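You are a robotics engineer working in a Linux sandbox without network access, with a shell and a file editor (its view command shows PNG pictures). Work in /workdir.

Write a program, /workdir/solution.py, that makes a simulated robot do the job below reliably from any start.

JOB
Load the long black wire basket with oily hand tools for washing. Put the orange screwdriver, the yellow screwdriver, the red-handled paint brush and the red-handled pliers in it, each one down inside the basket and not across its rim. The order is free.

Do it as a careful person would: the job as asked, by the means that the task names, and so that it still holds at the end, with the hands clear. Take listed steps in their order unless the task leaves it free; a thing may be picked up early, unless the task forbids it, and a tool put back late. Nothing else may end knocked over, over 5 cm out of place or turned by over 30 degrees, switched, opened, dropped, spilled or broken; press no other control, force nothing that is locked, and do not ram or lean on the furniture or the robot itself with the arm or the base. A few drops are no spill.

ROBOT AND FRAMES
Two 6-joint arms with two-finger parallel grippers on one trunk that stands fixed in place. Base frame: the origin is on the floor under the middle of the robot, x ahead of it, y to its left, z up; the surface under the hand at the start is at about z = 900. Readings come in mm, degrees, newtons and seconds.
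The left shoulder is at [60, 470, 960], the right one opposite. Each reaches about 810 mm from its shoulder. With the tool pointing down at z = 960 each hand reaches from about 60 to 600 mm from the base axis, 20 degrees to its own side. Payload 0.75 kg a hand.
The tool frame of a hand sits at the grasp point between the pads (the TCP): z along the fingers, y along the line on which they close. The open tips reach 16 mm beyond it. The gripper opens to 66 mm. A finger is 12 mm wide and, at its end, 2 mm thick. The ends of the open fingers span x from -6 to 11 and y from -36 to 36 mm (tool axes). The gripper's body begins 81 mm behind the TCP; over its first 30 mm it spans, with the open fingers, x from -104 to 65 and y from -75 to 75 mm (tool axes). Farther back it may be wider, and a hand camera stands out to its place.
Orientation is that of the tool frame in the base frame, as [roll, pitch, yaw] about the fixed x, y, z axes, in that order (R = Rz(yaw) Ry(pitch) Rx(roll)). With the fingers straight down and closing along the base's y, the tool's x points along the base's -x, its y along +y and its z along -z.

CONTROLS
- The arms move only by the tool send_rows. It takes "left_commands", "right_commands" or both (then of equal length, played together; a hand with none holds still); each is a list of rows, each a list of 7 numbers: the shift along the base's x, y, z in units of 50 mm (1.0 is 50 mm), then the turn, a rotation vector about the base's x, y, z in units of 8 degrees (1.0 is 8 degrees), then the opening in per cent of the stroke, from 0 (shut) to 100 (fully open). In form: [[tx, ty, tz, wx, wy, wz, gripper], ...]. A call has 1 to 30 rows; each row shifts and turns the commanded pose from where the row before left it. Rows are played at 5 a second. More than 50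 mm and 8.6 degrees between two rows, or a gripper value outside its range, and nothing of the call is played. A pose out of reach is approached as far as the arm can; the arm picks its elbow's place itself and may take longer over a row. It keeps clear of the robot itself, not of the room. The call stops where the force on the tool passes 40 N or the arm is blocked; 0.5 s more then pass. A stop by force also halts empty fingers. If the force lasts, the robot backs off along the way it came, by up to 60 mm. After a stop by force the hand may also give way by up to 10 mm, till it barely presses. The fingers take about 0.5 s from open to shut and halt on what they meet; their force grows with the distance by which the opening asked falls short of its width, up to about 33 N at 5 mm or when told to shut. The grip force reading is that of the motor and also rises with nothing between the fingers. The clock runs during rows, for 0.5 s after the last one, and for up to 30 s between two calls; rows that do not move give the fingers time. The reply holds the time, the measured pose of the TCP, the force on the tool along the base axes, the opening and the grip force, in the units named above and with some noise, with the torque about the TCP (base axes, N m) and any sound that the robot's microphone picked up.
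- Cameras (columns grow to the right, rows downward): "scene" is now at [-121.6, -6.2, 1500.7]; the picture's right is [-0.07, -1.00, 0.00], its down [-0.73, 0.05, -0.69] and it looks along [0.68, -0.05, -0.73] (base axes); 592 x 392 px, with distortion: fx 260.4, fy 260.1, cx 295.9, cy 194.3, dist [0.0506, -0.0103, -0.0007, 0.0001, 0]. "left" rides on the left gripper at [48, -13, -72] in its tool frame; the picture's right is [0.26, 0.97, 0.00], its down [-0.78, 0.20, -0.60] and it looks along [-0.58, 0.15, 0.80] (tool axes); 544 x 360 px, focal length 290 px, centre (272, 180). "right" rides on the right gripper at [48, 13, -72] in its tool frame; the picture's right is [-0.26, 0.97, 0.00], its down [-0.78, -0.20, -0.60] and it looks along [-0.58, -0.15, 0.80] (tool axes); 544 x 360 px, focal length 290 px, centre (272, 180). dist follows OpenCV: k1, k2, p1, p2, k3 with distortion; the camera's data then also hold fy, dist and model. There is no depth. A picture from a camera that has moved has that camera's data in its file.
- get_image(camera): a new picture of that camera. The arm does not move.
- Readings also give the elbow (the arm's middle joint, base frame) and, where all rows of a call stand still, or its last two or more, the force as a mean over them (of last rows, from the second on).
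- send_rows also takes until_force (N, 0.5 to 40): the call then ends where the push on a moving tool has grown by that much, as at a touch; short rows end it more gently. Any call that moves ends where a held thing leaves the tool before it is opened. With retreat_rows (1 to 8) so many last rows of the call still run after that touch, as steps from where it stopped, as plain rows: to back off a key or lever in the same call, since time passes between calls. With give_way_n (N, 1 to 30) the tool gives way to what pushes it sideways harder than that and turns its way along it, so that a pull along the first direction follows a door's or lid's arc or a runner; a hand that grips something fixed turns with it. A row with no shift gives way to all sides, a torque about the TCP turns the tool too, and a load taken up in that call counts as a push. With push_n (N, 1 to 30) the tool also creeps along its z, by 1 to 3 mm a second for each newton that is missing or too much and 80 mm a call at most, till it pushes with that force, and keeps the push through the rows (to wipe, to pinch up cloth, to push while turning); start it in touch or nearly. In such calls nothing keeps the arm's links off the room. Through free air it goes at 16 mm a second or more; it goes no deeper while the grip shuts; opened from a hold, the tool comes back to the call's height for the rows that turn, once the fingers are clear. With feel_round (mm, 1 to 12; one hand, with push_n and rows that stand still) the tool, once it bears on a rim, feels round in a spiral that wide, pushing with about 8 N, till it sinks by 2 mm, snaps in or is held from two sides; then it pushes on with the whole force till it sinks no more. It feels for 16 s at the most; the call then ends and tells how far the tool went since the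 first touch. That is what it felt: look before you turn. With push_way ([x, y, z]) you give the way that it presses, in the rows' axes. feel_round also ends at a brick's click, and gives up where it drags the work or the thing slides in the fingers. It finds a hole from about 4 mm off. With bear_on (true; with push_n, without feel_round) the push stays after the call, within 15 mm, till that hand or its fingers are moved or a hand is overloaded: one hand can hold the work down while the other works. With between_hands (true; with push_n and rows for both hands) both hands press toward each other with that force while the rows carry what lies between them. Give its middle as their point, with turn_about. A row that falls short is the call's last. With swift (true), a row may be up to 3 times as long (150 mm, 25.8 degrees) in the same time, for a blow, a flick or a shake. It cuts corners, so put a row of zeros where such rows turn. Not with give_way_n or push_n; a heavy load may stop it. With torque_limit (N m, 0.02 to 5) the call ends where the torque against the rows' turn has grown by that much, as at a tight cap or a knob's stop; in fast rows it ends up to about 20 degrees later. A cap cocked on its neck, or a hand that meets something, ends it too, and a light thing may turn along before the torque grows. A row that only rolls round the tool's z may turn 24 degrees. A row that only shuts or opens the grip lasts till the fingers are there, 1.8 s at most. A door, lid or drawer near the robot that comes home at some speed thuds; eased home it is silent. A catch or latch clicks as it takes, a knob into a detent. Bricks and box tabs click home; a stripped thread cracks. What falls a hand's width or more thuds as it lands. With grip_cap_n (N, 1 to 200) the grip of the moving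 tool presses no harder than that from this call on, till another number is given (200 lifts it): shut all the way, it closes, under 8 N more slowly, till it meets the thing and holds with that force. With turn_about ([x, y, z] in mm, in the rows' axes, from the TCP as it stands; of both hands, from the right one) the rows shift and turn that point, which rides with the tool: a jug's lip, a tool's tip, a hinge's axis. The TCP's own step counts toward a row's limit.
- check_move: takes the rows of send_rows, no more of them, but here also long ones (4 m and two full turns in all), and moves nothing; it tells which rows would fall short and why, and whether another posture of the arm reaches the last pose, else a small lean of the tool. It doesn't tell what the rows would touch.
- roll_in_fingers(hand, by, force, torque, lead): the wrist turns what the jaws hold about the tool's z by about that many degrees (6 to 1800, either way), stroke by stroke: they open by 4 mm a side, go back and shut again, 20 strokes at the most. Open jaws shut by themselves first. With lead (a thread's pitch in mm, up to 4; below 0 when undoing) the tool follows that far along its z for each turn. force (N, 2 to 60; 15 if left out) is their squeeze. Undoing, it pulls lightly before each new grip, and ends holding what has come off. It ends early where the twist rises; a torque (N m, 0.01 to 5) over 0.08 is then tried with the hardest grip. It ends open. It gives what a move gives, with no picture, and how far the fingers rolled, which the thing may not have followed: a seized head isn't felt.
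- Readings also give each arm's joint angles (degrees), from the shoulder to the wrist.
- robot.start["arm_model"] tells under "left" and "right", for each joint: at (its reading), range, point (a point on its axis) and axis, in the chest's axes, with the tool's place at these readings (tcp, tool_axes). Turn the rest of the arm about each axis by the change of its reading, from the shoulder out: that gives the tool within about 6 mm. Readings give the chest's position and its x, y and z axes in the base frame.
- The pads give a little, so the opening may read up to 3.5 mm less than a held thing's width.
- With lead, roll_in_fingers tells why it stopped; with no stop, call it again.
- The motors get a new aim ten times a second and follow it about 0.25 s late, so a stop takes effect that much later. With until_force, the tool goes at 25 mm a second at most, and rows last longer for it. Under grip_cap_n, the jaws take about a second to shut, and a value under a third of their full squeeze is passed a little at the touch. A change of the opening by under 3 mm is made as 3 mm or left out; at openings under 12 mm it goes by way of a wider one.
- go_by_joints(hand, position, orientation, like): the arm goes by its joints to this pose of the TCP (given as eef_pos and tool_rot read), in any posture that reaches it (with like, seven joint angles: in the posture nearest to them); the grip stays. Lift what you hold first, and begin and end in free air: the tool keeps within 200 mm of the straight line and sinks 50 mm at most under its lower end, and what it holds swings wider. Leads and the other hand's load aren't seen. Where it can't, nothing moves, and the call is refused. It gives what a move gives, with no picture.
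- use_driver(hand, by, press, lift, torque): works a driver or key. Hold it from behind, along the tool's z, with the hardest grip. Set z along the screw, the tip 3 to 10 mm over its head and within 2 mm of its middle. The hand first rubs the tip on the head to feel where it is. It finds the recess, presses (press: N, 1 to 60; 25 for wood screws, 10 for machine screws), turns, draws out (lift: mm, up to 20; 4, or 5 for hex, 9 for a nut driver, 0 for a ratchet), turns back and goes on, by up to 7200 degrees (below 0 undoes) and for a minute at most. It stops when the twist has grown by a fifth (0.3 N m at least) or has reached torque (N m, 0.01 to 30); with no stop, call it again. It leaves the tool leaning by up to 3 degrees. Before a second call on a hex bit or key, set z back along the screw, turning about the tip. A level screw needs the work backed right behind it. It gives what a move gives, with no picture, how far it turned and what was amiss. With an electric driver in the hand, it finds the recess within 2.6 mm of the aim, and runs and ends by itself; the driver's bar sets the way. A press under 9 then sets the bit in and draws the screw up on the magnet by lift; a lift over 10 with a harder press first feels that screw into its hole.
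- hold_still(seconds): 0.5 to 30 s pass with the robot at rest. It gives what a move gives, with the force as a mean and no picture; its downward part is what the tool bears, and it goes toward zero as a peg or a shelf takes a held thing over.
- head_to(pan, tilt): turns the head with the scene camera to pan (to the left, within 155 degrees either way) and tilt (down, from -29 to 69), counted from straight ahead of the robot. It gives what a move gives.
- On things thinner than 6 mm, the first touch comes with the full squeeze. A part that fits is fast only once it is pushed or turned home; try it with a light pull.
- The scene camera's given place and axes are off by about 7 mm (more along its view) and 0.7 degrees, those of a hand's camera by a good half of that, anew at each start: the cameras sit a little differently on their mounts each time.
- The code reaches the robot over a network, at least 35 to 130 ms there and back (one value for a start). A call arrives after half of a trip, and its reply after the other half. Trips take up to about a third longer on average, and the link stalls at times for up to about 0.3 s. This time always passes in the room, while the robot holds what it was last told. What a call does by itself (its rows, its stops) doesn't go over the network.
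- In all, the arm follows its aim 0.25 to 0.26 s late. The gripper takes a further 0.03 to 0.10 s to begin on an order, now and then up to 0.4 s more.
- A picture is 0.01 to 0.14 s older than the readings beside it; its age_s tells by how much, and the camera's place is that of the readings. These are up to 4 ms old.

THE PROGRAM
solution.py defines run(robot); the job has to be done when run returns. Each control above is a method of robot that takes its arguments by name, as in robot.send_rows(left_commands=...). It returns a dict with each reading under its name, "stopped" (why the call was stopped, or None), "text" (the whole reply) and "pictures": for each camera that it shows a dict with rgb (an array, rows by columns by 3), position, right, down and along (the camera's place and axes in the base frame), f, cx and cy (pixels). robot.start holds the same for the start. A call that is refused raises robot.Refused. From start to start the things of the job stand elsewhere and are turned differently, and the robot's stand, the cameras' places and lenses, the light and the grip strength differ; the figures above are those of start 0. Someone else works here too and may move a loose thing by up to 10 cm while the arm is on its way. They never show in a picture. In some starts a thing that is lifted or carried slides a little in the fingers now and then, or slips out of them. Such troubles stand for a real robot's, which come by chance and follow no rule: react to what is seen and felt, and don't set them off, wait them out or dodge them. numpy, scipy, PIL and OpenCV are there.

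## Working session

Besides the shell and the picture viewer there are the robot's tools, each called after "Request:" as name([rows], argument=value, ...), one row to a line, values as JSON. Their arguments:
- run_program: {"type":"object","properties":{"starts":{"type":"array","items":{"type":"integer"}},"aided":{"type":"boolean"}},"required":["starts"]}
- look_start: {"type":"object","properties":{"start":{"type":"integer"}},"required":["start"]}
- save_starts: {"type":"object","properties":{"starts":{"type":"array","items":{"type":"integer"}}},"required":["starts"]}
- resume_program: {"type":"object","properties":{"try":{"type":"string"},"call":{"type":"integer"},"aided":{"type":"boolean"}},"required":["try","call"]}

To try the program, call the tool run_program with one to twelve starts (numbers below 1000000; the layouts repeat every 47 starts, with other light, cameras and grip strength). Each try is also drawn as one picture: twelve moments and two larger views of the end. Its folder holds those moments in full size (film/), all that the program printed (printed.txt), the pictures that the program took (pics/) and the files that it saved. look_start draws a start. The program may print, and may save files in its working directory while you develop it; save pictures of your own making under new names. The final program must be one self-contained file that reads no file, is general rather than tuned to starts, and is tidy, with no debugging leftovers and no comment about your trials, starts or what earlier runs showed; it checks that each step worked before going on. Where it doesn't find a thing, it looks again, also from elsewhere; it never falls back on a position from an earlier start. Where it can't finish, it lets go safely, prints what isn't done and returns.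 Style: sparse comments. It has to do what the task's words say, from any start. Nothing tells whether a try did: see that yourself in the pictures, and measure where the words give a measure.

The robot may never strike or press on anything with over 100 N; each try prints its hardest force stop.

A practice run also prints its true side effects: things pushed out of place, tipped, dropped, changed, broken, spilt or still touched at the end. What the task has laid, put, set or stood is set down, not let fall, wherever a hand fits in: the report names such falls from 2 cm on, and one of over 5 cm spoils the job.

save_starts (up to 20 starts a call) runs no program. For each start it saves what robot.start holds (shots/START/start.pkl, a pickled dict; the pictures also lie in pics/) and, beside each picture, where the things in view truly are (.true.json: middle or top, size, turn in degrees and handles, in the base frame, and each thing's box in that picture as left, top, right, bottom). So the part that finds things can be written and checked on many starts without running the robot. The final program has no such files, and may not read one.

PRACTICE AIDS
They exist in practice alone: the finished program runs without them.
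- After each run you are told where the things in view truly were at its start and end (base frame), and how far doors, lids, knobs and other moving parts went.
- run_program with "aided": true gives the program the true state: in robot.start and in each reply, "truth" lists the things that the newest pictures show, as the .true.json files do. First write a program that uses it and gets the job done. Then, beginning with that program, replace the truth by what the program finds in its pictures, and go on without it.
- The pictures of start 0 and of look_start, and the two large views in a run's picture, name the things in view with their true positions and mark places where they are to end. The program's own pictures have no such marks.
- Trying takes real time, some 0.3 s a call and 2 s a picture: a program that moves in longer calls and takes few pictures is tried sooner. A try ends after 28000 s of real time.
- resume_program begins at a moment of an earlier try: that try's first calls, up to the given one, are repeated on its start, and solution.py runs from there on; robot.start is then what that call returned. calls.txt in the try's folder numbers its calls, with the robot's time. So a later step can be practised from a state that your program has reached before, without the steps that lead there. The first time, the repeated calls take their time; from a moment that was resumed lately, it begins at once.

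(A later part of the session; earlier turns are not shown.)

```bash
cd /workdir && cat src/30_view.py src/40_tools.py
```

```text
# ---------------------------------------------------------------- pictures

# Outline of one finger as its hand camera sees it, in tool axes; y counts from the pad.
FINGER = np.array([[14.4, 20.7, -21.6], [7.2, .9, 18.], [-2.5, .4, 16.7], [-19.1, 5., -26.6]])


def lookup(image, uv):
    flat = uv.reshape(-1, uv.shape[-2], 2).clip(-50, 5000).astype(np.float32)
    return cv2.remap(image, flat[..., 0], flat[..., 1], cv2.INTER_LINEAR).reshape(uv.shape[:-1])


class View:
    """An undistorted picture with its camera, its log brightness and its colours."""

    def __init__(self, picture):
        self.f, self.centre = picture['f'], np.array([picture['cx'], picture['cy']])
        self.place = np.array(picture['position'], float)
        self.axes = Rotation.from_matrix(np.array([picture['right'], picture['down'], picture['along']], float).T).as_matrix()
        rgb = np.array(picture['rgb'], np.float32)
        self.free = np.ones(rgb.shape[:2], np.float32)
        self.hand = None  # the pose of the hand that carries the camera
        if 'dist' in picture:
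            K = np.array([[self.f, 0, self.centre[0]], [0, picture['fy'], self.centre[1]], [0, 0, 1]])
            square = K.copy()
            square[1, 1] = self.f
            rgb, self.free = (cv2.undistort(a, K, np.array(picture['dist'], float), None, square) for a in (rgb, self.free))
        self.light = np.log(rgb.mean(2) + 25)
        top = rgb.max(2)
        grey = (top > 60) & (top < 235) & (top - rgb.min(2) < .4 * top)
        if grey.sum() > 500:
            rgb /= np.median(rgb[grey] / rgb[grey].mean(1, keepdims=True), 0)
        self.hsv = cv2.cvtColor(cv2.GaussianBlur(rgb, (0, 0), .6), cv2.COLOR_RGB2HSV)

    def pixels_in(self, size, point):
        return int(size * self.f / length(point - self.place)) | 1

    def paint(self, tool, near):
        """How surely each pixel has the colour of the tool's handle, from 0 to 1."""
        h, s, v = self.hsv.transpose(2, 0, 1)
        off = np.maximum(tool.hues[0] - wrap(h), wrap(h) - tool.hues[1])
        sure = (ramp(off, 8, 0) * ramp(s / tool.saturation, .35, .8) * ramp(s * v, 10, 28)).astype(np.float32)
        return cv2.morphologyEx(sure, cv2.MORPH_CLOSE, np.ones((max(3, self.pixels_in(6, near)),) * 2)) * self.free

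    def shifted(self, shift, turn=np.zeros(3), about=np.zeros(3)):
        other = object.__new__(View)
        T = rotation(turn)
        other.__dict__.update(self.__dict__, axes=T @ self.axes, place=about + shift + T @ (self.place - about))
        return other

    def without(self, points, rim=1):
        other = self.shifted(np.zeros(3))
        other.free = self.free.copy()
        other.cover(other.free, points, 0, rim)
        return other

    def project(self, points):
        c = (points - self.place) @ self.axes
        return c[..., :2] / np.maximum(c[..., 2:], 1e-3) * self.f + self.centre

    def sample(self, image, points):
        return lookup(image, self.project(points))

    def cover(self, image, points, value, rim=1):
        """Paints the convex hull of the points into an image."""
        points = points[(points - self.place) @ self.axes[:, 2] > 20]
        if len(points):
            hull = cv2.convexHull(self.project(points).clip(-3000, 3000).astype(np.int32))
            cv2.fillConvexPoly(image, hull, value)
            cv2.polylines(image, [hull], True, value, rim)


class HandCamera:
    """Takes pictures and finds, from the fingers in them, how the camera sits on its mount."""
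    SHIFTS = np.stack(np.meshgrid(*[np.arange(-9, 9.1, .75)] * 2, np.arange(-12, 12.1, 1.5)), -1).reshape(-1, 3)

    def __init__(self, arm):
        self.arm = arm
        view = View(arm.robot.start['pictures'][arm.hand])
        self.place, self.axes = (view.place - arm.p) @ arm.R, arm.R.T @ view.axes
        self.votes = -.02 * (self.SHIFTS ** 2).sum(1)
        self.first = self.study(view, True)

    def fingers(self):
        return [(FINGER + [0, self.arm.opening / 2, 0]) * [1, side, 1] for side in (-1, 1)]

    def pixels(self, view, points, shift):
        c = (points - self.place - shift) @ self.axes
        return c[..., :2] / c[..., 2:] * view.f + view.centre

    def calibrate(self, view):
        light = cv2.GaussianBlur(view.light, (0, 0), 1.)
        for outline in self.fingers():
            inner = self.pixels(view, outline, 0).mean(0)
            for a, b, n in zip(outline, outline[1:], (12, 5, 12)):
                points = a + np.linspace(.1, .9, n)[:, None] * (b - a)
                uv = self.pixels(view, points, 0)
                out = (uv[-1] - uv[0])[::-1] * [1, -1]
                out *= 1.5 * np.sign(out @ (uv[0] - inner)) / length(out)
                uv = self.pixels(view, points, self.SHIFTS[:, None])
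                self.votes += np.clip(lookup(light, uv + out) - lookup(light, uv - out), -.3, .9).sum(1)

    def look(self, empty=True):
        return self.study(View(self.arm.robot.get_image(camera=self.arm.hand)['pictures'][self.arm.hand]), empty)

    def study(self, view, empty):
        if empty:
            self.calibrate(view)
        shift = self.SHIFTS[self.votes.argmax()]
        for outline in self.fingers():
            uv = self.pixels(view, outline, shift)
            wedge = np.array([uv[1] + 6 * (uv[0] - uv[1]), uv[1], uv[2], uv[2] + 6 * (uv[3] - uv[2])]).astype(np.int32)
            cv2.fillPoly(view.free, [wedge], 0)
            cv2.polylines(view.free, [wedge], True, 0, 9)
        R = view.axes @ self.axes.T
        view.hand = view.place - R @ self.place, R
        return view.shifted(R @ shift)


# ---------------------------------------------------------------- the tools


def symmetric(*profile):
    half = np.array(profile, float)
    return np.vstack([half, half[::-1] * [1, -1]])


def bent_rod(*profile):
    rod = np.array(profile, float)
    tangent = np.gradient(rod[:, :2], axis=0)
    side = tangent[:, ::-1] * [-1, 1] / np.linalg.norm(tangent, axis=1, keepdims=True) * rod[:, 2:]
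    return np.vstack([rod[:, :2] + side, (rod[:, :2] - side)[::-1]])


def outline(polygons, spacing):
    """Evenly spaced points round the polygons, with their outward normals."""
    points, normals = [], []
    for polygon in polygons:
        loop = np.vstack([polygon, polygon[:1]])
        way = np.r_[0, np.cumsum(np.linalg.norm(np.diff(loop, axis=0), axis=1))]
        at = lambda s: np.stack([np.interp(s % way[-1], way, loop[:, i]) for i in range(2)], -1)
        s = np.arange(0, way[-1], spacing)
        tangent = at(s + 1.5) - at(s - 1.5)
        sense = np.sign(cv2.contourArea(polygon.astype(np.float32), True))
        points.append(at(s))
        normals.append(sense * tangent[:, ::-1] * [1, -1] / np.linalg.norm(tangent, axis=1, keepdims=True))
    return tuple(np.pad(np.vstack(a), ((0, 0), (0, 1))) for a in (points, normals))


@dataclass(eq=False)
class Tool:
    """Shape of a tool, with x along it toward its working end and the origin at its neck or pivot."""
    name: str
    hues: tuple
    saturation: float
    handle: list
    blade: np.ndarray
    height: float  # of its axis over the bench
    roundness: float
    grips: list  # x, y, direction and width of the part to take, and whether the tool can be carried by it
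    lean: float  # the most that the fingers may lean across the handle and still hold it firmly
    balance: float  # x of its centre of mass

    def __post_init__(self):
        self.edge, self.normals = outline(self.handle, 3.)
        (handle, normals), (blade, _) = outline(self.handle, 12.), outline([self.blade], 12.)
        self.balls = np.vstack([handle - .9 * self.roundness * normals, blade])
        self.radii = np.r_[np.full(len(handle), self.roundness), np.full(len(blade), 1.)]
        self.area = sum(cv2.contourArea(p.astype(np.float32)) for p in self.handle)
        self.shells = [(outline([polygon], 12.)[0][:, None] + STAR * size).reshape(-1, 3)
                       for polygon, size in [(p, [3, 3, self.height]) for p in self.handle] + [(self.blade, 7)]]


PLIERS_GRIP = bent_rod((-36, 19.5, 5.5), (-50, 27, 6), (-65, 34, 6.3), (-80, 38.6, 6.5), (-100, 41.5, 6.5), (-120, 43.7, 6.3), (-138, 45.7, 5.5), (-146, 46.5, 2))
ORANGE = Tool('orange screwdriver', (16, 36), .85,
              [symmetric((-98, 7), (-92, 13), (-84, 15.5), (-30, 15.5), (0, 10.7), (12, 13.5), (26, 14), (34, 11), (36, 5))],
              symmetric((40, 3.5), (158, 3.3)), height=17, roundness=15.5, grips=[(-2, 0, 0, 28, True)], lean=30, balance=0)
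YELLOW = Tool('yellow screwdriver', (49, 67), .65,
              [symmetric((-68, 6), (-65, 10.3), (-5, 10.5), (0, 8), (4, 10.5), (14, 10.5), (18, 6))],
              symmetric((24, 2.5), (139, 2.3)), height=12, roundness=10, grips=[(0, 0, 0, 20, True)], lean=15, balance=5)
BRUSH = Tool('paint brush', (-9, 9), .72,
             [symmetric((-75, 2), (-72, 8.5), (-65, 13.5), (-55, 15.3), (-40, 15.3), (-20, 12.2), (-2, 9.3), (7, 10), (20, 14.7), (35, 20.8), (45, 22.7), (51, 23))],
             symmetric((56, 24.5), (145, 25)), height=9, roundness=4, grips=[(0, 0, 0, 22, True)], lean=5, balance=35)
BRUSH.edge[BRUSH.edge[:, 0] > 50.5, 2] = 7  # the ferrule's border shows on the top face
PLIERS = Tool('pliers', (-9, 9), .65, [PLIERS_GRIP, PLIERS_GRIP * [1, -1]],
              symmetric((-33, 24), (-6, 9.5), (8, 10), (72, 2)), height=7, roundness=6.5,
              grips=[(-57, 30.5, -25, 13, True), (-57, -30.5, 25, 13, True), (2, 0, 0, 20, False)], lean=8, balance=-30)
TOOLS = ORANGE, BRUSH, YELLOW, PLIERS


@dataclass
class Sighting:
    point: np.ndarray
    axes: np.ndarray
    seen: float = 0.  # share of the handle's outline that is in view
    match: float = 0.  # how well that part of it follows a colour edge
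    strain: float = 0.
    fill: float = 0.
    score: float = 0.
    level: float = BENCH  # of what it lies on

    @property
    def yaw(self):
        return np.degrees(np.arctan2(self.axes[1, 0], self.axes[0, 0]))

    @property
    def clear(self):
        return self.match > .45 and self.seen > .15

    def points(self, tool):
        return self.point + tool.balls @ self.axes.T

    def middle(self, tool):
        return self.point + self.axes @ tool.edge.mean(0)


def stencil(tool, yaw, cell):
    """Masks of the handle and of a band round it, as seen from above."""
    polygons = [np.pad(p, ((0, 0), (0, 1))) @ rot_z(yaw).T for p in tool.handle]
    low = np.vstack(polygons).min(0)[:2] - 14
    size = np.ceil((np.vstack(polygons).max(0)[:2] + 14 - low) / cell).astype(int)
    inside = np.zeros(size[::-1] * 4, np.float32)
    cv2.fillPoly(inside, [np.rint((p[:, :2] - low) / cell * 4).astype(np.int32) for p in polygons], 1)
    gap = cv2.distanceTransform((1 - inside).astype(np.uint8), cv2.DIST_L2, 3) * cell / 4
    band = ((gap > 3) & (gap < 13)).astype(np.float32)
    return [cv2.resize(a, tuple(size), interpolation=cv2.INTER_AREA) for a in (inside, band)], low + cell / 2


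def candidates(view, tool, paint, low, high, yaws, level, cell=3.):
    xs, ys = (np.arange(low[i] - 150, high[i] + 150, cell) for i in range(2))
    grid = np.stack([*np.meshgrid(xs, ys), np.full((len(ys), len(xs)), level + tool.height)], -1)
    colour, free = view.sample(paint, grid), view.sample(view.free, grid)
    found = []
    for yaw in yaws:
        (inside, band), corner = stencil(tool, yaw, cell)
        table = cv2.matchTemplate(colour, 1.35 * inside - band, cv2.TM_CCORR) - .35 * cv2.matchTemplate(free, inside, cv2.TM_CCORR)
        x, y = xs[:table.shape[1]] - corner[0], ys[:table.shape[0]] - corner[1]
        table[:, (x < low[0]) | (x > high[0])] = table[(y < low[1]) | (y > high[1])] = -1e9
        j, i = np.unravel_index(table.argmax(), table.shape)
        found.append((table[j, i] / inside.sum(), x[i], y[j], yaw))
    best = []
    for score, x, y, yaw in sorted(found, reverse=True):
        if score > .06 and all(abs(wrap(yaw - b[2])) > 40 for b in best):
            best.append((score, np.array([x, y, level + tool.height]), yaw))
    return best[:4]


def fit_outline(view, tool, paint, pose, pivot, spread, start=np.zeros(6)):
    """Pulls the handle's outline onto the colour edge, by shifts and turns in the pivot's axes."""
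    def moved(s):
        T = pivot[1] @ rotation(s[3:]) @ pivot[1].T
        return pivot[0] + pivot[1] @ s[:3] + T @ (pose[0] - pivot[0]), T @ pose[1]

    def silhouette(s):
        point, axes = moved(s)
        X, n = point + tool.edge @ axes.T, tool.normals @ axes.T
        sight = (X - view.place) / np.linalg.norm(X - view.place, axis=1, keepdims=True)
        rim = n - sight * (n * sight).sum(1, keepdims=True)
        rim /= np.linalg.norm(rim, axis=1, keepdims=True)
        return X + tool.roundness * (rim - n), rim

    def contrast(inner, outer):
        seen = (view.sample(view.free, inner) > .99) & (view.sample(view.free, outer) > .99)
        return (view.sample(paint, inner) - view.sample(paint, outer)) * seen, seen

    state, weight = np.array(start, float), np.array(spread, float) ** -2
    pixel = length(pose[0] - view.place) / view.f
    for reach in (7, 5, 4, 3, 2, 1.5):
        X, n = silhouette(state)
        d = np.linspace(-1, 1, 25) * max(reach, 1.5 * pixel)
        gap = max(1.2 * pixel, .8)
        step, _ = contrast(*(X[:, None] + (d + e)[:, None] * n[:, None] for e in (-gap, gap)))
        peak = np.maximum(step - .7 * step.max(1, keepdims=True), 0) * np.exp(-(d / d[-1]) ** 2)
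        miss = (peak * d).sum(1) / (peak.sum(1) + 1e-6)
        J = np.stack([((silhouette(state + e * .1)[0] - X) * n).sum(1) * 10 for e in np.eye(6)], 1)
        w = ramp(step.max(1), .15, .5) / (1 + (miss / (.5 * d[-1])) ** 2) / (2 * gap) ** 2
        state += np.linalg.solve(J.T * w @ J + np.diag(weight), J.T @ (w * miss) - weight * state)

    X, n = silhouette(state)
    step, seen = contrast(*(X + e * max(3., 1.3 * pixel) * n for e in (-1, 1)))
    return Sighting(*moved(state), seen.mean(), step.sum() / max(seen.sum(), 1), weight @ state ** 2)


def blade_evidence(view, tool, sighting):
    """Contrast along the bare part, which tells the tool's two ends apart."""
    points, normals = outline([tool.blade], 3.)
    quarters = [(side * normals[:, 1] > .7) & (half * (points[:, 0] - points[:, 0].mean()) > 0) for side in (-1, 1) for half in (-1, 1)]
    gap = max(2., length(sighting.point - view.place) / view.f)
    best = -1
    for yaw, aside in itertools.product(np.arange(-6, 6.1), (-2, 0, 2)):
        X = sighting.point + (points + [0, aside, 0] + np.array([-gap, gap])[:, None, None] * normals) @ (sighting.axes @ rot_z(yaw)).T
        seen = view.sample(view.free, X).min(0) > .99
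        step = np.clip(np.diff(view.sample(view.light, X), axis=0)[0], -.25, .25) * seen
        best = max(best, (sum(abs(step[q].sum()) for q in quarters) / .25 - .4 * seen.sum()) / max(seen.sum(), 20))
    return best


def find_tool(view, tool, low, high, yaws=range(0, 360, 6), level=BENCH):
    """The best sighting of the tool lying level with its origin between two corners, or None."""
    paint = view.paint(tool, np.r_[(low + high) / 2, level])
    rise, slope = (4., 3.) if view.hand else (1., .3)
    found = []
    for fill, point, yaw in candidates(view, tool, paint, low, high, yaws, level):
        s = fit_outline(view, tool, paint, (point, rot_z(yaw)), (point, np.eye(3)), (30, 30, rise, slope, slope, 20))
        s.fill, s.level = fill, level
        s.score = fill + s.seen ** .5 * (s.match - .25) + .5 * blade_evidence(view, tool, s) - .005 * s.strain
        found.append(s)
    return max(found, key=lambda s: s.score, default=None)


def find_in_hand(view, tool, pose):
    """The best sighting of the held tool, which may have slid or swung from that pose."""
    paint = view.paint(tool, view.hand[0] + 60 * view.hand[1][:, 2])
    found = []
    for slide, swing in itertools.product((0, -14, 14, -28, 28), (0, -15, 15, -32, 32)):
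        s = fit_outline(view, tool, paint, pose, view.hand, (10, 2, 4, 5, 10, 3), (slide, 0, 0, 0, swing, 0))
        s.score = s.seen ** .5 * (s.match - .3) - .004 * s.strain
        found.append(s)
    return max(found, key=lambda s: s.score)
```

```bash
cd /workdir && cat src/50_basket.py src/60_plan.py
```

```text
# ---------------------------------------------------------------- the basket

HALF_WIDTH, HALF_LENGTH, RIM, FLOOR = 48.5, 183., 1033., 902.  # to the middle of its wires


@dataclass
class Basket:
    centre: np.ndarray
    yaw: float
    score: float = 0.

    @property
    def axes(self):
        return rot_z(self.yaw)

    def local(self, points):
        return (points - self.centre) @ self.axes

    def corners(self, margin=0., heights=(FLOOR, RIM)):
        box = itertools.product((-HALF_WIDTH - margin, HALF_WIDTH + margin), (-HALF_LENGTH - margin, HALF_LENGTH + margin), heights)
        return self.centre + np.array(list(box)) @ self.axes.T

    def wires(self):
        """Middle, direction, crosswise direction, half length and thickness of the long and then the short frame wires."""
        x, y, _ = self.axes.T
        return [(self.centre + side * out * across + z * UP, along, across, half, thickness)
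                for along, across, half, out in ((y, x, HALF_LENGTH, HALF_WIDTH), (x, y, HALF_WIDTH, HALF_LENGTH))
                for z, thickness in ((RIM, 5.), (FLOOR, 3.5)) for side in (-1, 1)]

    def encloses(self, points, margin=0.):
        local = np.abs(self.local(points))
        return (local[..., 0] < HALF_WIDTH + margin) & (local[..., 1] < HALF_LENGTH + margin)

    def grid(self, z, across, along, margin=0.):
        xs, ys = (np.linspace(-half - margin, half + margin, n) for half, n in ((HALF_WIDTH, across), (HALF_LENGTH, along)))
        return self.centre + np.array(list(itertools.product(xs, ys, [z]))) @ self.axes.T

    def clearance(self, points):
        """Least distance of the points from the box round the basket and from the hooks at its ends; below 0 inside."""
        boxes = np.array([[HALF_WIDTH + 3, HALF_LENGTH + 3, RIM + 4], [18, HALF_LENGTH + 36, RIM + 13]])
        beyond = np.abs(self.local(points))[:, None] - boxes
        return (np.linalg.norm(np.maximum(beyond, 0), axis=-1) + np.minimum(beyond.max(-1), 0)).min()


def find_basket(view, last=None):
    """Finds the dark box that the mesh makes in the scene picture; gives back the last find unless it has clearly moved."""
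    W, L = HALF_WIDTH + 2, HALF_LENGTH + 2
    hull = np.array([[-W, -L, FLOOR], [-W, L, FLOOR], [-W, L, RIM], [W, L, RIM + 2], [W, -L, RIM + 2], [-W, -L, RIM], [-W, -L, FLOOR]])
    counts = (20, 8, 6, 16, 6, 8)
    points = np.vstack([a + np.linspace(.06, .94, n)[:, None] * (b - a) for a, b, n in zip(hull, hull[1:], counts)])
    along = np.repeat(np.diff(hull, axis=0), counts, 0)

    def best_of(xs, ys, yaws, gap):
        light = cv2.GaussianBlur(view.light, (0, 0), gap / 2)
        centres = np.stack(np.meshgrid(xs, ys, [0.]), -1).reshape(-1, 1, 3)
        best = None
        for yaw in yaws:
            X = centres + points @ rot_z(yaw).T
            uv = view.project(X)
            out = (view.project(X + .01 * along @ rot_z(yaw).T) - uv)[..., ::-1] * [1, -1]
            out *= gap / np.linalg.norm(out, axis=-1, keepdims=True)
            step = np.clip(lookup(light, uv + out) - lookup(light, uv - .7 * out), -.3, .45)
            score = (step * (lookup(view.free, uv + out) > .99)).mean(1) / .45
            if best is None or score.max() > best.score:
                best = Basket(centres[score.argmax(), 0], yaw, score.max())
        return best

    centre, span = (np.array([500, -40]), (220, 300)) if last is None else (last.centre, (130, 130))
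    best = best_of(*(centre[i] + np.arange(-span[i], span[i], 9.) for i in range(2)), np.arange(-30, 31, 3.), 3.)
    for step, gap in ((2.5, 2.), (1., 1.5)):
        near = np.arange(-5, 6) * step
        best = best_of(best.centre[0] + near, best.centre[1] + near, best.yaw + near * .3, gap)
    if last is not None:
        stayed = best_of(last.centre[0] + 2 * near / 5, last.centre[1] + 2 * near / 5, [last.yaw], 1.5)
        if stayed.score > .75 * best.score or best.score < .25:
            return last
    return best


def dark_lines(view, wire, reach, slope, keep):
    """Dark lines that run near a frame wire, each as its strength and two of its pixels."""
    middle, along, across, half, thickness = wire
    t = np.linspace(-half, half, 241)
    t = t[view.sample(view.free, middle + t[:, None] * along + np.linspace(-reach, reach, 9)[:, None, None] * across).max(0) > .5]
    if len(t) < 12:
        return []
    ends = middle + np.outer(t[[0, -1]], along)
    depth, s = (ends - view.place) @ view.axes[:, 2], np.linspace(0, 1, 100)
    t = t[0] + (t[-1] - t[0]) * s * depth[0] / (s * depth[0] + (1 - s) * depth[1])
    points = middle + t[:, None] * along
    pixel = np.linalg.norm(points - view.place, axis=1) / view.f
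    sight = view.place - middle - along * (along @ (view.place - middle))
    slant = length(sight) / max(abs(sight[2]), 1)
    d = np.arange(-reach - slope * half, reach + slope * half, .5)
    at = lambda image, offset: view.sample(image, points[:, None] + (d + slant * offset[:, None])[..., None] * across)
    outer, inner = thickness / 2 + 1.2 * pixel, np.maximum(thickness / 2 - 1.2 * pixel, 0)
    dip = sum(np.clip(at(view.light, side * outer) - at(view.light, side * inner), -.5, .5) for side in (-1, 1))
    dip *= (at(view.free, outer) > .99) & (at(view.free, -outer) > .99)

    pivot, slopes = np.median(t), np.arange(-slope, slope + 1e-6, 1.2 / (t[-1] - t[0]))
    columns = np.arange(len(d)) + np.rint(2 * np.outer(slopes, t - pivot)).astype(int)[..., None]
    lines = dip[np.arange(100)[:, None], columns.clip(0, len(d) - 1)]
    table = lines.mean(1) * length(np.diff(view.project(ends), axis=0)) * (np.abs(d) <= reach)
    found = []
    while len(found) < keep and table.max() > 6:
        i, j = np.unravel_index(table.argmax(), table.shape)
        total = np.cumsum(lines[i, :, j].clip(0))
        span = t[np.searchsorted(total, total[-1] * np.array([.12, .88]))]
        found.append((table[i, j], view.project(middle + np.outer(span, along) + np.outer(d[j] + slopes[i] * (span - pivot), across))))
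        table[:, np.abs(d - d[j]) < 2.5] = 0
    return found


def same_line(a, b):
    if a is None or b is None:
        return False
    normal = (a[1] - a[0])[::-1] * [1, -1]
    return abs((b - a[0]).mean(0) @ normal) < 6 * length(normal)


def fit_to_basket(view, basket, prior, spread, search):
    """Shift and turn about the TCP that put the frame wires on dark lines, and the strength of each wire's line."""
    def misfit(view, wire, uv):
        n = np.cross(wire[0] - view.place, wire[1]) @ view.axes
        return np.c_[uv - view.centre, np.full(2, view.f)] @ n / np.hypot(n[0], n[1])

    fix = prior.copy()
    for count, reach, slope, keep, noise in ((4, search, .22, 6, 2.5), (4, 8, .04, 3, 1.5), (8, 5, .03, 1, 1.2)):
        here, *nudged = (view.shifted(f[:3], f[3:], view.hand[0]) for f in fix + np.vstack([np.zeros(6), .1 * np.eye(6)]))
        choices = []
        for i, wire in enumerate(basket.wires()[:count]):
            lines = [(0., np.zeros((6, 6)), np.zeros(6), 0., None)]
            for strength, uv in dark_lines(here, wire, reach * (1 if i < 4 else 4), slope, keep):
                r = misfit(here, wire, uv) / noise
                J = np.array([misfit(v, wire, uv) / noise - r for v in nudged]).T * 10
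                lines.append((strength, J.T @ J, J.T @ r, r @ r, uv))
            choices.append(lines)
        mixes = np.array(list(itertools.product(*[range(len(c)) for c in choices])))
        strength, H, g, rest = (sum(np.array([line[k] for line in c])[mixes[:, i]] for i, c in enumerate(choices)) for k in range(4))
        for rim in (0, 1):
            twice = np.array([[same_line(a[4], b[4]) for b in choices[rim + 2]] for a in choices[rim]])
            strength[twice[mixes[:, rim], mixes[:, rim + 2]]] = -np.inf
        g = g + (fix - prior) / spread ** 2
        steps = -np.linalg.solve(H + np.diag(spread ** -2.), g[..., None])[..., 0]
        best = np.argmax(strength - 3 * (rest + (g * steps).sum(1)))
        fix = fix + steps[best]
    return fix, np.array([c[k][0] for c, k in zip(choices, mixes[best])])


class Clutter:
    """Space over the bench that no picture has shown to be empty."""
    LOW, HIGH, CELL = np.array([320, -860, 910]), np.array([900, 860, 1051]), 10

    def __init__(self):
        self.cells = np.stack(np.meshgrid(*[np.arange(a, b, self.CELL) for a, b in zip(self.LOW, self.HIGH)], indexing='ij'), -1)
        self.full = np.ones(self.cells.shape[:3], bool)

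    def carve(self, view, known):
        """Clears what lies in front of plain bench, or of the known things."""
        edges = cv2.morphologyEx(cv2.GaussianBlur(view.light, (0, 0), .8), cv2.MORPH_GRADIENT, np.ones((3, 3)))
        busy = np.max([ramp(edges, .1, .25), ramp(view.hsv[..., 1], .3, .45), ramp(view.hsv[..., 2], 45, 30)], 0).astype(np.float32)
        size = int(30 * view.f / (view.place[2] - BENCH) * .6) | 1
        for points in known:
            view.cover(busy, points, 0, size)
        plain = (cv2.blur(busy, (size, size)) < .45) * view.free
        self.full &= view.sample(plain, self.cells) < .5
        standing = np.logical_and.accumulate(self.full, 2) & self.full[..., :8].all(2, keepdims=True)
        overhang = distance_transform_edt(~standing, (self.CELL, self.CELL, 2 * self.CELL)) < 55
        self.room = distance_transform_edt(~(self.full & overhang & (self.cells[..., 2] > BENCH + 35)), self.CELL)

    def clearance(self, points):
        index = np.rint((points - self.LOW) / self.CELL).astype(int)
        inside = index.clip(0, np.array(self.full.shape) - 1)
        return np.hypot(self.room[tuple(inside.T)], np.linalg.norm(index - inside, axis=1) * self.CELL)


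# ---------------------------------------------------------------- planning

APPROACH, RELEASE = 21., 9.  # how much wider than the handle the fingers open to take it and to let it go


@dataclass
class Hold:
    """A way to hold a tool: the hand's place and axes in the tool's frame."""
    hand: str
    tool: Tool
    place: np.ndarray
    axes: np.ndarray
    width: float
    effort: float
    firm: bool  # if not, it only serves to shift the tool on the bench

    def pose(self, sighting):
        axes = rot_z(sighting.yaw)
        return sighting.point + axes @ self.place, axes @ self.axes

    def above(self, sighting, height):
        """The hand's pose so much above the grip: drawn back along its fingers and, higher up, to where its camera sees more."""
        p, R = self.pose(sighting)
        way = R[:, 2] * height / R[2, 2] + R[:, 0] * [1, 1, 0] * 50 * ramp(height, 60, 165)
        return within_reach(self.hand, p + way, R, 598 if height < 20 else 590)

    def lifted(self, pose, height):
        p, R = pose
        return within_reach(self.hand, p + R[:, 2] * height / R[2, 2], R, 592)

    def load(self):
        return (self.tool.balls - self.place) @ self.axes

    def like(self, other):
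        return self.hand == other.hand and length(self.place - other.place) < 11 and length(turn_between(self.axes, other.axes)) < 14


@dataclass
class Drop:
    cost: float
    hover: tuple
    release: tuple


def holds(hand, tool):
    leans = [*np.linspace(-1, 1, 5) * tool.lean] + [lean for lean in (-28, -16, 16, 28) if abs(lean) > tool.lean + 4]
    for (x, y, way, width, firm), flip, tilt, lean in itertools.product(tool.grips, (0, 180), range(-33, 45, 11), leans):
        axes = rot_z(way + flip) @ rot_x(lean) @ rot_y(-tilt) @ DOWN
        width *= 1 + .4 * abs(axes[2, 1])
        lowest = (hand_points(width + APPROACH) @ axes[2]).min()
        grip = np.array([x, y, 0]) - 2.5 * axes[:, 0]
        place = grip + axes[:, 2] * (-tool.height - lowest - grip[2]) / axes[2, 2]
        firm = firm and abs(lean) <= tool.lean
        effort = (tilt / 9) ** 2 + 3 * max(0, tilt - 22) + (70 * abs(lean / tool.lean) ** 1.3 if firm else 320 + 2 * abs(lean))
        yield Hold(hand, tool, place, axes, width, effort, firm)


def pick_cost(hold, sighting, basket, clutter):
    p, R = hold.pose(sighting)
    if not reachable(hold.hand, p, R, 597) or not all(reachable(hold.hand, *hold.above(sighting, h), 597) for h in (45, 165)):
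        return np.inf
    out_of_view = (sighting.middle(hold.tool) - hold.above(sighting, 165)[0]) @ R[:, 0]
    cost = hold.effort + max(0, stretch(hold.hand, p, R) - 560) ** 2 / 20 + 2 * np.clip(out_of_view, 0, 50)
    down, up = [hold.above(sighting, h) for h in (0, 30, 60, 90, 120)], [hold.lifted((p, R), h) for h in (60, 90, 120)]
    body, load = (np.vstack([p + points @ R.T for p, R in path]) for points, path in ((hand_points(hold.width + APPROACH), down + up), (hold.load(), up)))
    crowding = ramp(clutter.clearance(np.vstack([body, load])), 45, 0) ** 2
    gap = basket.clearance(body)
    return cost + 100 * crowding.max() + 4 * crowding.sum() + max(0, 22 - gap) ** 2 / 2 + 40 * max(0, 8 - gap)


def ground(points, side, end):
    """Height of the basket under points given in its own frame, with margins to its walls."""
    x, y = np.abs(points[..., 0]), np.abs(points[..., 1])
    inside = (x < HALF_WIDTH - 2.5 - side) & (y < HALF_LENGTH - 2.5 - end)
    hook = (x < 28) & (y > HALF_LENGTH - 2.5 - end)
    return np.where(inside, FLOOR + 20, np.where(hook, RIM + 20, RIM + 10))


def plan_drop(hold, basket):
    """The best way to bring the tool low into the basket with the hand clear of its rim, or None."""
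    tool, hand = hold.tool, hold.hand
    body = hold.place + hand_points(hold.width + RELEASE) @ hold.axes.T
    slants = np.array([[0, SIDE[hand] * s, 1] for s in (0, .6, 1.2)])
    heights = np.arange(0, 121, 20.)
    found = []
    for heading, pitch, roll in itertools.product((90, -90), range(-40, 41, 10), range(-60, 61, 10)):
        A = rot_z(heading) @ rot_y(pitch) @ rot_x(roll)
        R = basket.axes @ A @ hold.axes
        balls = tool.balls @ A.T
        low, high = (balls - tool.radii[:, None]).min(0), (balls + tool.radii[:, None]).max(0)
        margin = HALF_WIDTH - 2.5 - (high[0] - low[0]) / 2
        if margin < 4 or R[2, 2] > -.45 or not reachable(hand, *within_reach(hand, basket.centre + RIM * UP, R)):
            continue
        xs = np.unique(np.array([0, np.sign(R[0, 2]) * max(0, margin - 20)])) - (low[0] + high[0]) / 2
        ys = np.linspace(-HALF_LENGTH + 30 - low[1], HALF_LENGTH - 30 - high[1], 4)
        spots, ways = (np.array(a) for a in zip(*itertools.product([(x, y, 0) for x in xs for y in ys], slants)))
        path = spots[:, None, None] + (ways[:, None] * heights[:, None])[:, :, None]
        hand_at, tool_at = path + body @ A.T, path + balls
        z = np.maximum((ground(hand_at, 4, 14) - hand_at[..., 2]).max((1, 2)), (ground(tool_at, 0, 22) + tool.radii - tool_at[..., 2]).max((1, 2)))
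        rise = np.maximum(TRAVEL - z - min(low[2], (body @ A[2]).min()), 10)
        release = basket.centre + (spots + z[:, None] * UP + A @ hold.place) @ basket.axes.T
        hover = release + rise[:, None] * ways @ basket.axes.T
        strain = np.maximum(stretch(hand, release, R), stretch(hand, hover, R))
        by_wall = np.where(np.abs(spots[:, :1] + balls[:, 0]) > 27, balls[:, 2] + tool.radii, -999).max(1)
        foot = balls[:, 2].argmin()
        overrun = np.abs(spots[:, 1:2] + balls[foot, 1] + np.sign(A[1, 0]) * (tool.balls[:, 0] - tool.balls[foot, 0])).max(1) - HALF_LENGTH + 15
        cost = (2 * np.maximum(overrun, 0) + z + tool.balance * A[2, 0] - FLOOR + .7 * (z + low[2] - FLOOR) + 2 * np.maximum(0, z + by_wall - RIM + 15)
                + .5 * max(0, 18 - margin) ** 2 + np.maximum(0, strain - 560) ** 2 / 25 + 20 * (1 + R[2, 2]) + 4 * np.abs(ways[:, 1]))
        found += [Drop(cost[i], (hover[i], R), (release[i], R)) for i in np.flatnonzero((strain < 588) & (z + low[2] < RIM - 25))]
    found.sort(key=lambda drop: drop.cost)
    return next((drop for drop in found if reachable(hand, *drop.hover) and reachable(hand, *drop.release)), None)


def plan_pick(tool, sighting, basket, clutter, failed=()):
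    options = [(pick_cost(hold, sighting, basket, clutter) + 60 * sum(map(hold.like, failed)), hold) for hand in SIDE for hold in holds(hand, tool)]
    options.sort(key=lambda option: option[0])
    best, chosen = np.inf, None
    for cost, hold in options[:24]:
        if cost + 100 < best:
            drop = hold.firm and plan_drop(hold, basket)
            total = cost + (min(drop.cost, 400) if drop else 400 if hold.firm else 150)
            if total < best:
                best, chosen = total, hold
    return chosen


def plan_relay(hold, origin, basket, clutter, others):
    """A free place on the bench for the held tool, from which it can be taken well into the basket."""
    tool = hold.tool

    def awkwardness(spot):
        points = spot.points(tool)
        local = basket.local(points)
        hidden = (local[:, 0] > 0) & (np.abs(local[:, 1]) < HALF_LENGTH + 90)
        gaps = [basket.clearance(points) + 15] + [np.linalg.norm(points[:, None] - other, axis=2).min() for other in others]
        return 150 * hidden.mean() + 12 * max(0, 45 - min(gaps)) + 12 * max(0, BENCH_EDGE - points[:, 0].min())

    def shifted(far, way, turn):
        return Sighting(origin.point + far * rot_z(way)[:, 0], rot_z(origin.yaw + turn))

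    ranges, turns, shares = (range(0, 401, 50), range(0, 360, 30), [1]) if hold.firm else ((40, 75, 110), (-30, 0, 30), (.35, .7, 1))
    options = []
    for far, way, turn in itertools.product(ranges, range(0, 360, 20), turns):
        path = [shifted(far * share, way, turn * share) for share in shares]
        if (far or not way) and reachable(hold.hand, *hold.pose(path[-1])):
            options.append((.15 * far + sum(map(awkwardness, path)), path))
    takers = [(taker, drop.cost) for hand in SIDE for taker in holds(hand, tool) if taker.effort < 7 and (drop := plan_drop(taker, basket))]
    best, chosen = np.inf, origin
    for cost, path in sorted(options, key=lambda option: option[0]):
        if takers and cost + min(drop for _, drop in takers) < best:
            cost += min(pick_cost(taker, path[-1], basket, clutter) + drop for taker, drop in takers)
            if cost < best:
                cost += .5 * max(pick_cost(hold, spot, basket, clutter) for spot in path)
                best, chosen = min((best, chosen), (cost, path[-1]), key=lambda option: option[0])
    return chosen


def plan_look(camera, points, basket):
    """Share of the points that the hand's camera can see at best, and the pose for it."""
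    hand, view = camera.arm.hand, camera.first
    free = cv2.erode(view.free, np.ones((41, 41)), borderValue=0)
    middle = points.mean(0) * [1, 1, 0]
    heading = np.degrees(np.arctan2(*(middle - shoulder(hand))[1::-1]))
    spots = middle + np.array(list(itertools.product(range(-150, 31, 30), range(-240, 241, 40), TRAVEL + np.array([30, 70, 110]))))
    found = []
    for tilt, roll in itertools.product((0, 15, 30, 45), range(-150, 151, 20)):
        R = rot_z(heading) @ rot_y(-tilt) @ DOWN @ rot_z(roll)
        places = spots[(stretch(hand, spots, R) < 580) & (spots[:, 2] + (hand_points(66) @ R[2]).min() > TRAVEL)]
        if len(places):
            rays = points - (places + R @ camera.place)[:, None]
            c = rays @ R @ camera.axes
            seen = lookup(free, c[..., :2] / np.maximum(c[..., 2:], 1) * view.f + view.centre)
            for z in (970, RIM):
                seen *= basket.encloses(points + rays * (np.maximum(z - points[:, 2], 0) / rays[..., 2])[..., None]) == basket.encloses(points)
            found += zip(seen.mean(1) - np.linalg.norm(rays, axis=2).mean(1) / 2000, places, itertools.repeat(R))
    found.sort(key=lambda option: -option[0])
    return next(((share, (p, R)) for share, p, R in found if reachable(hand, p, R)), (-1, None))
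```

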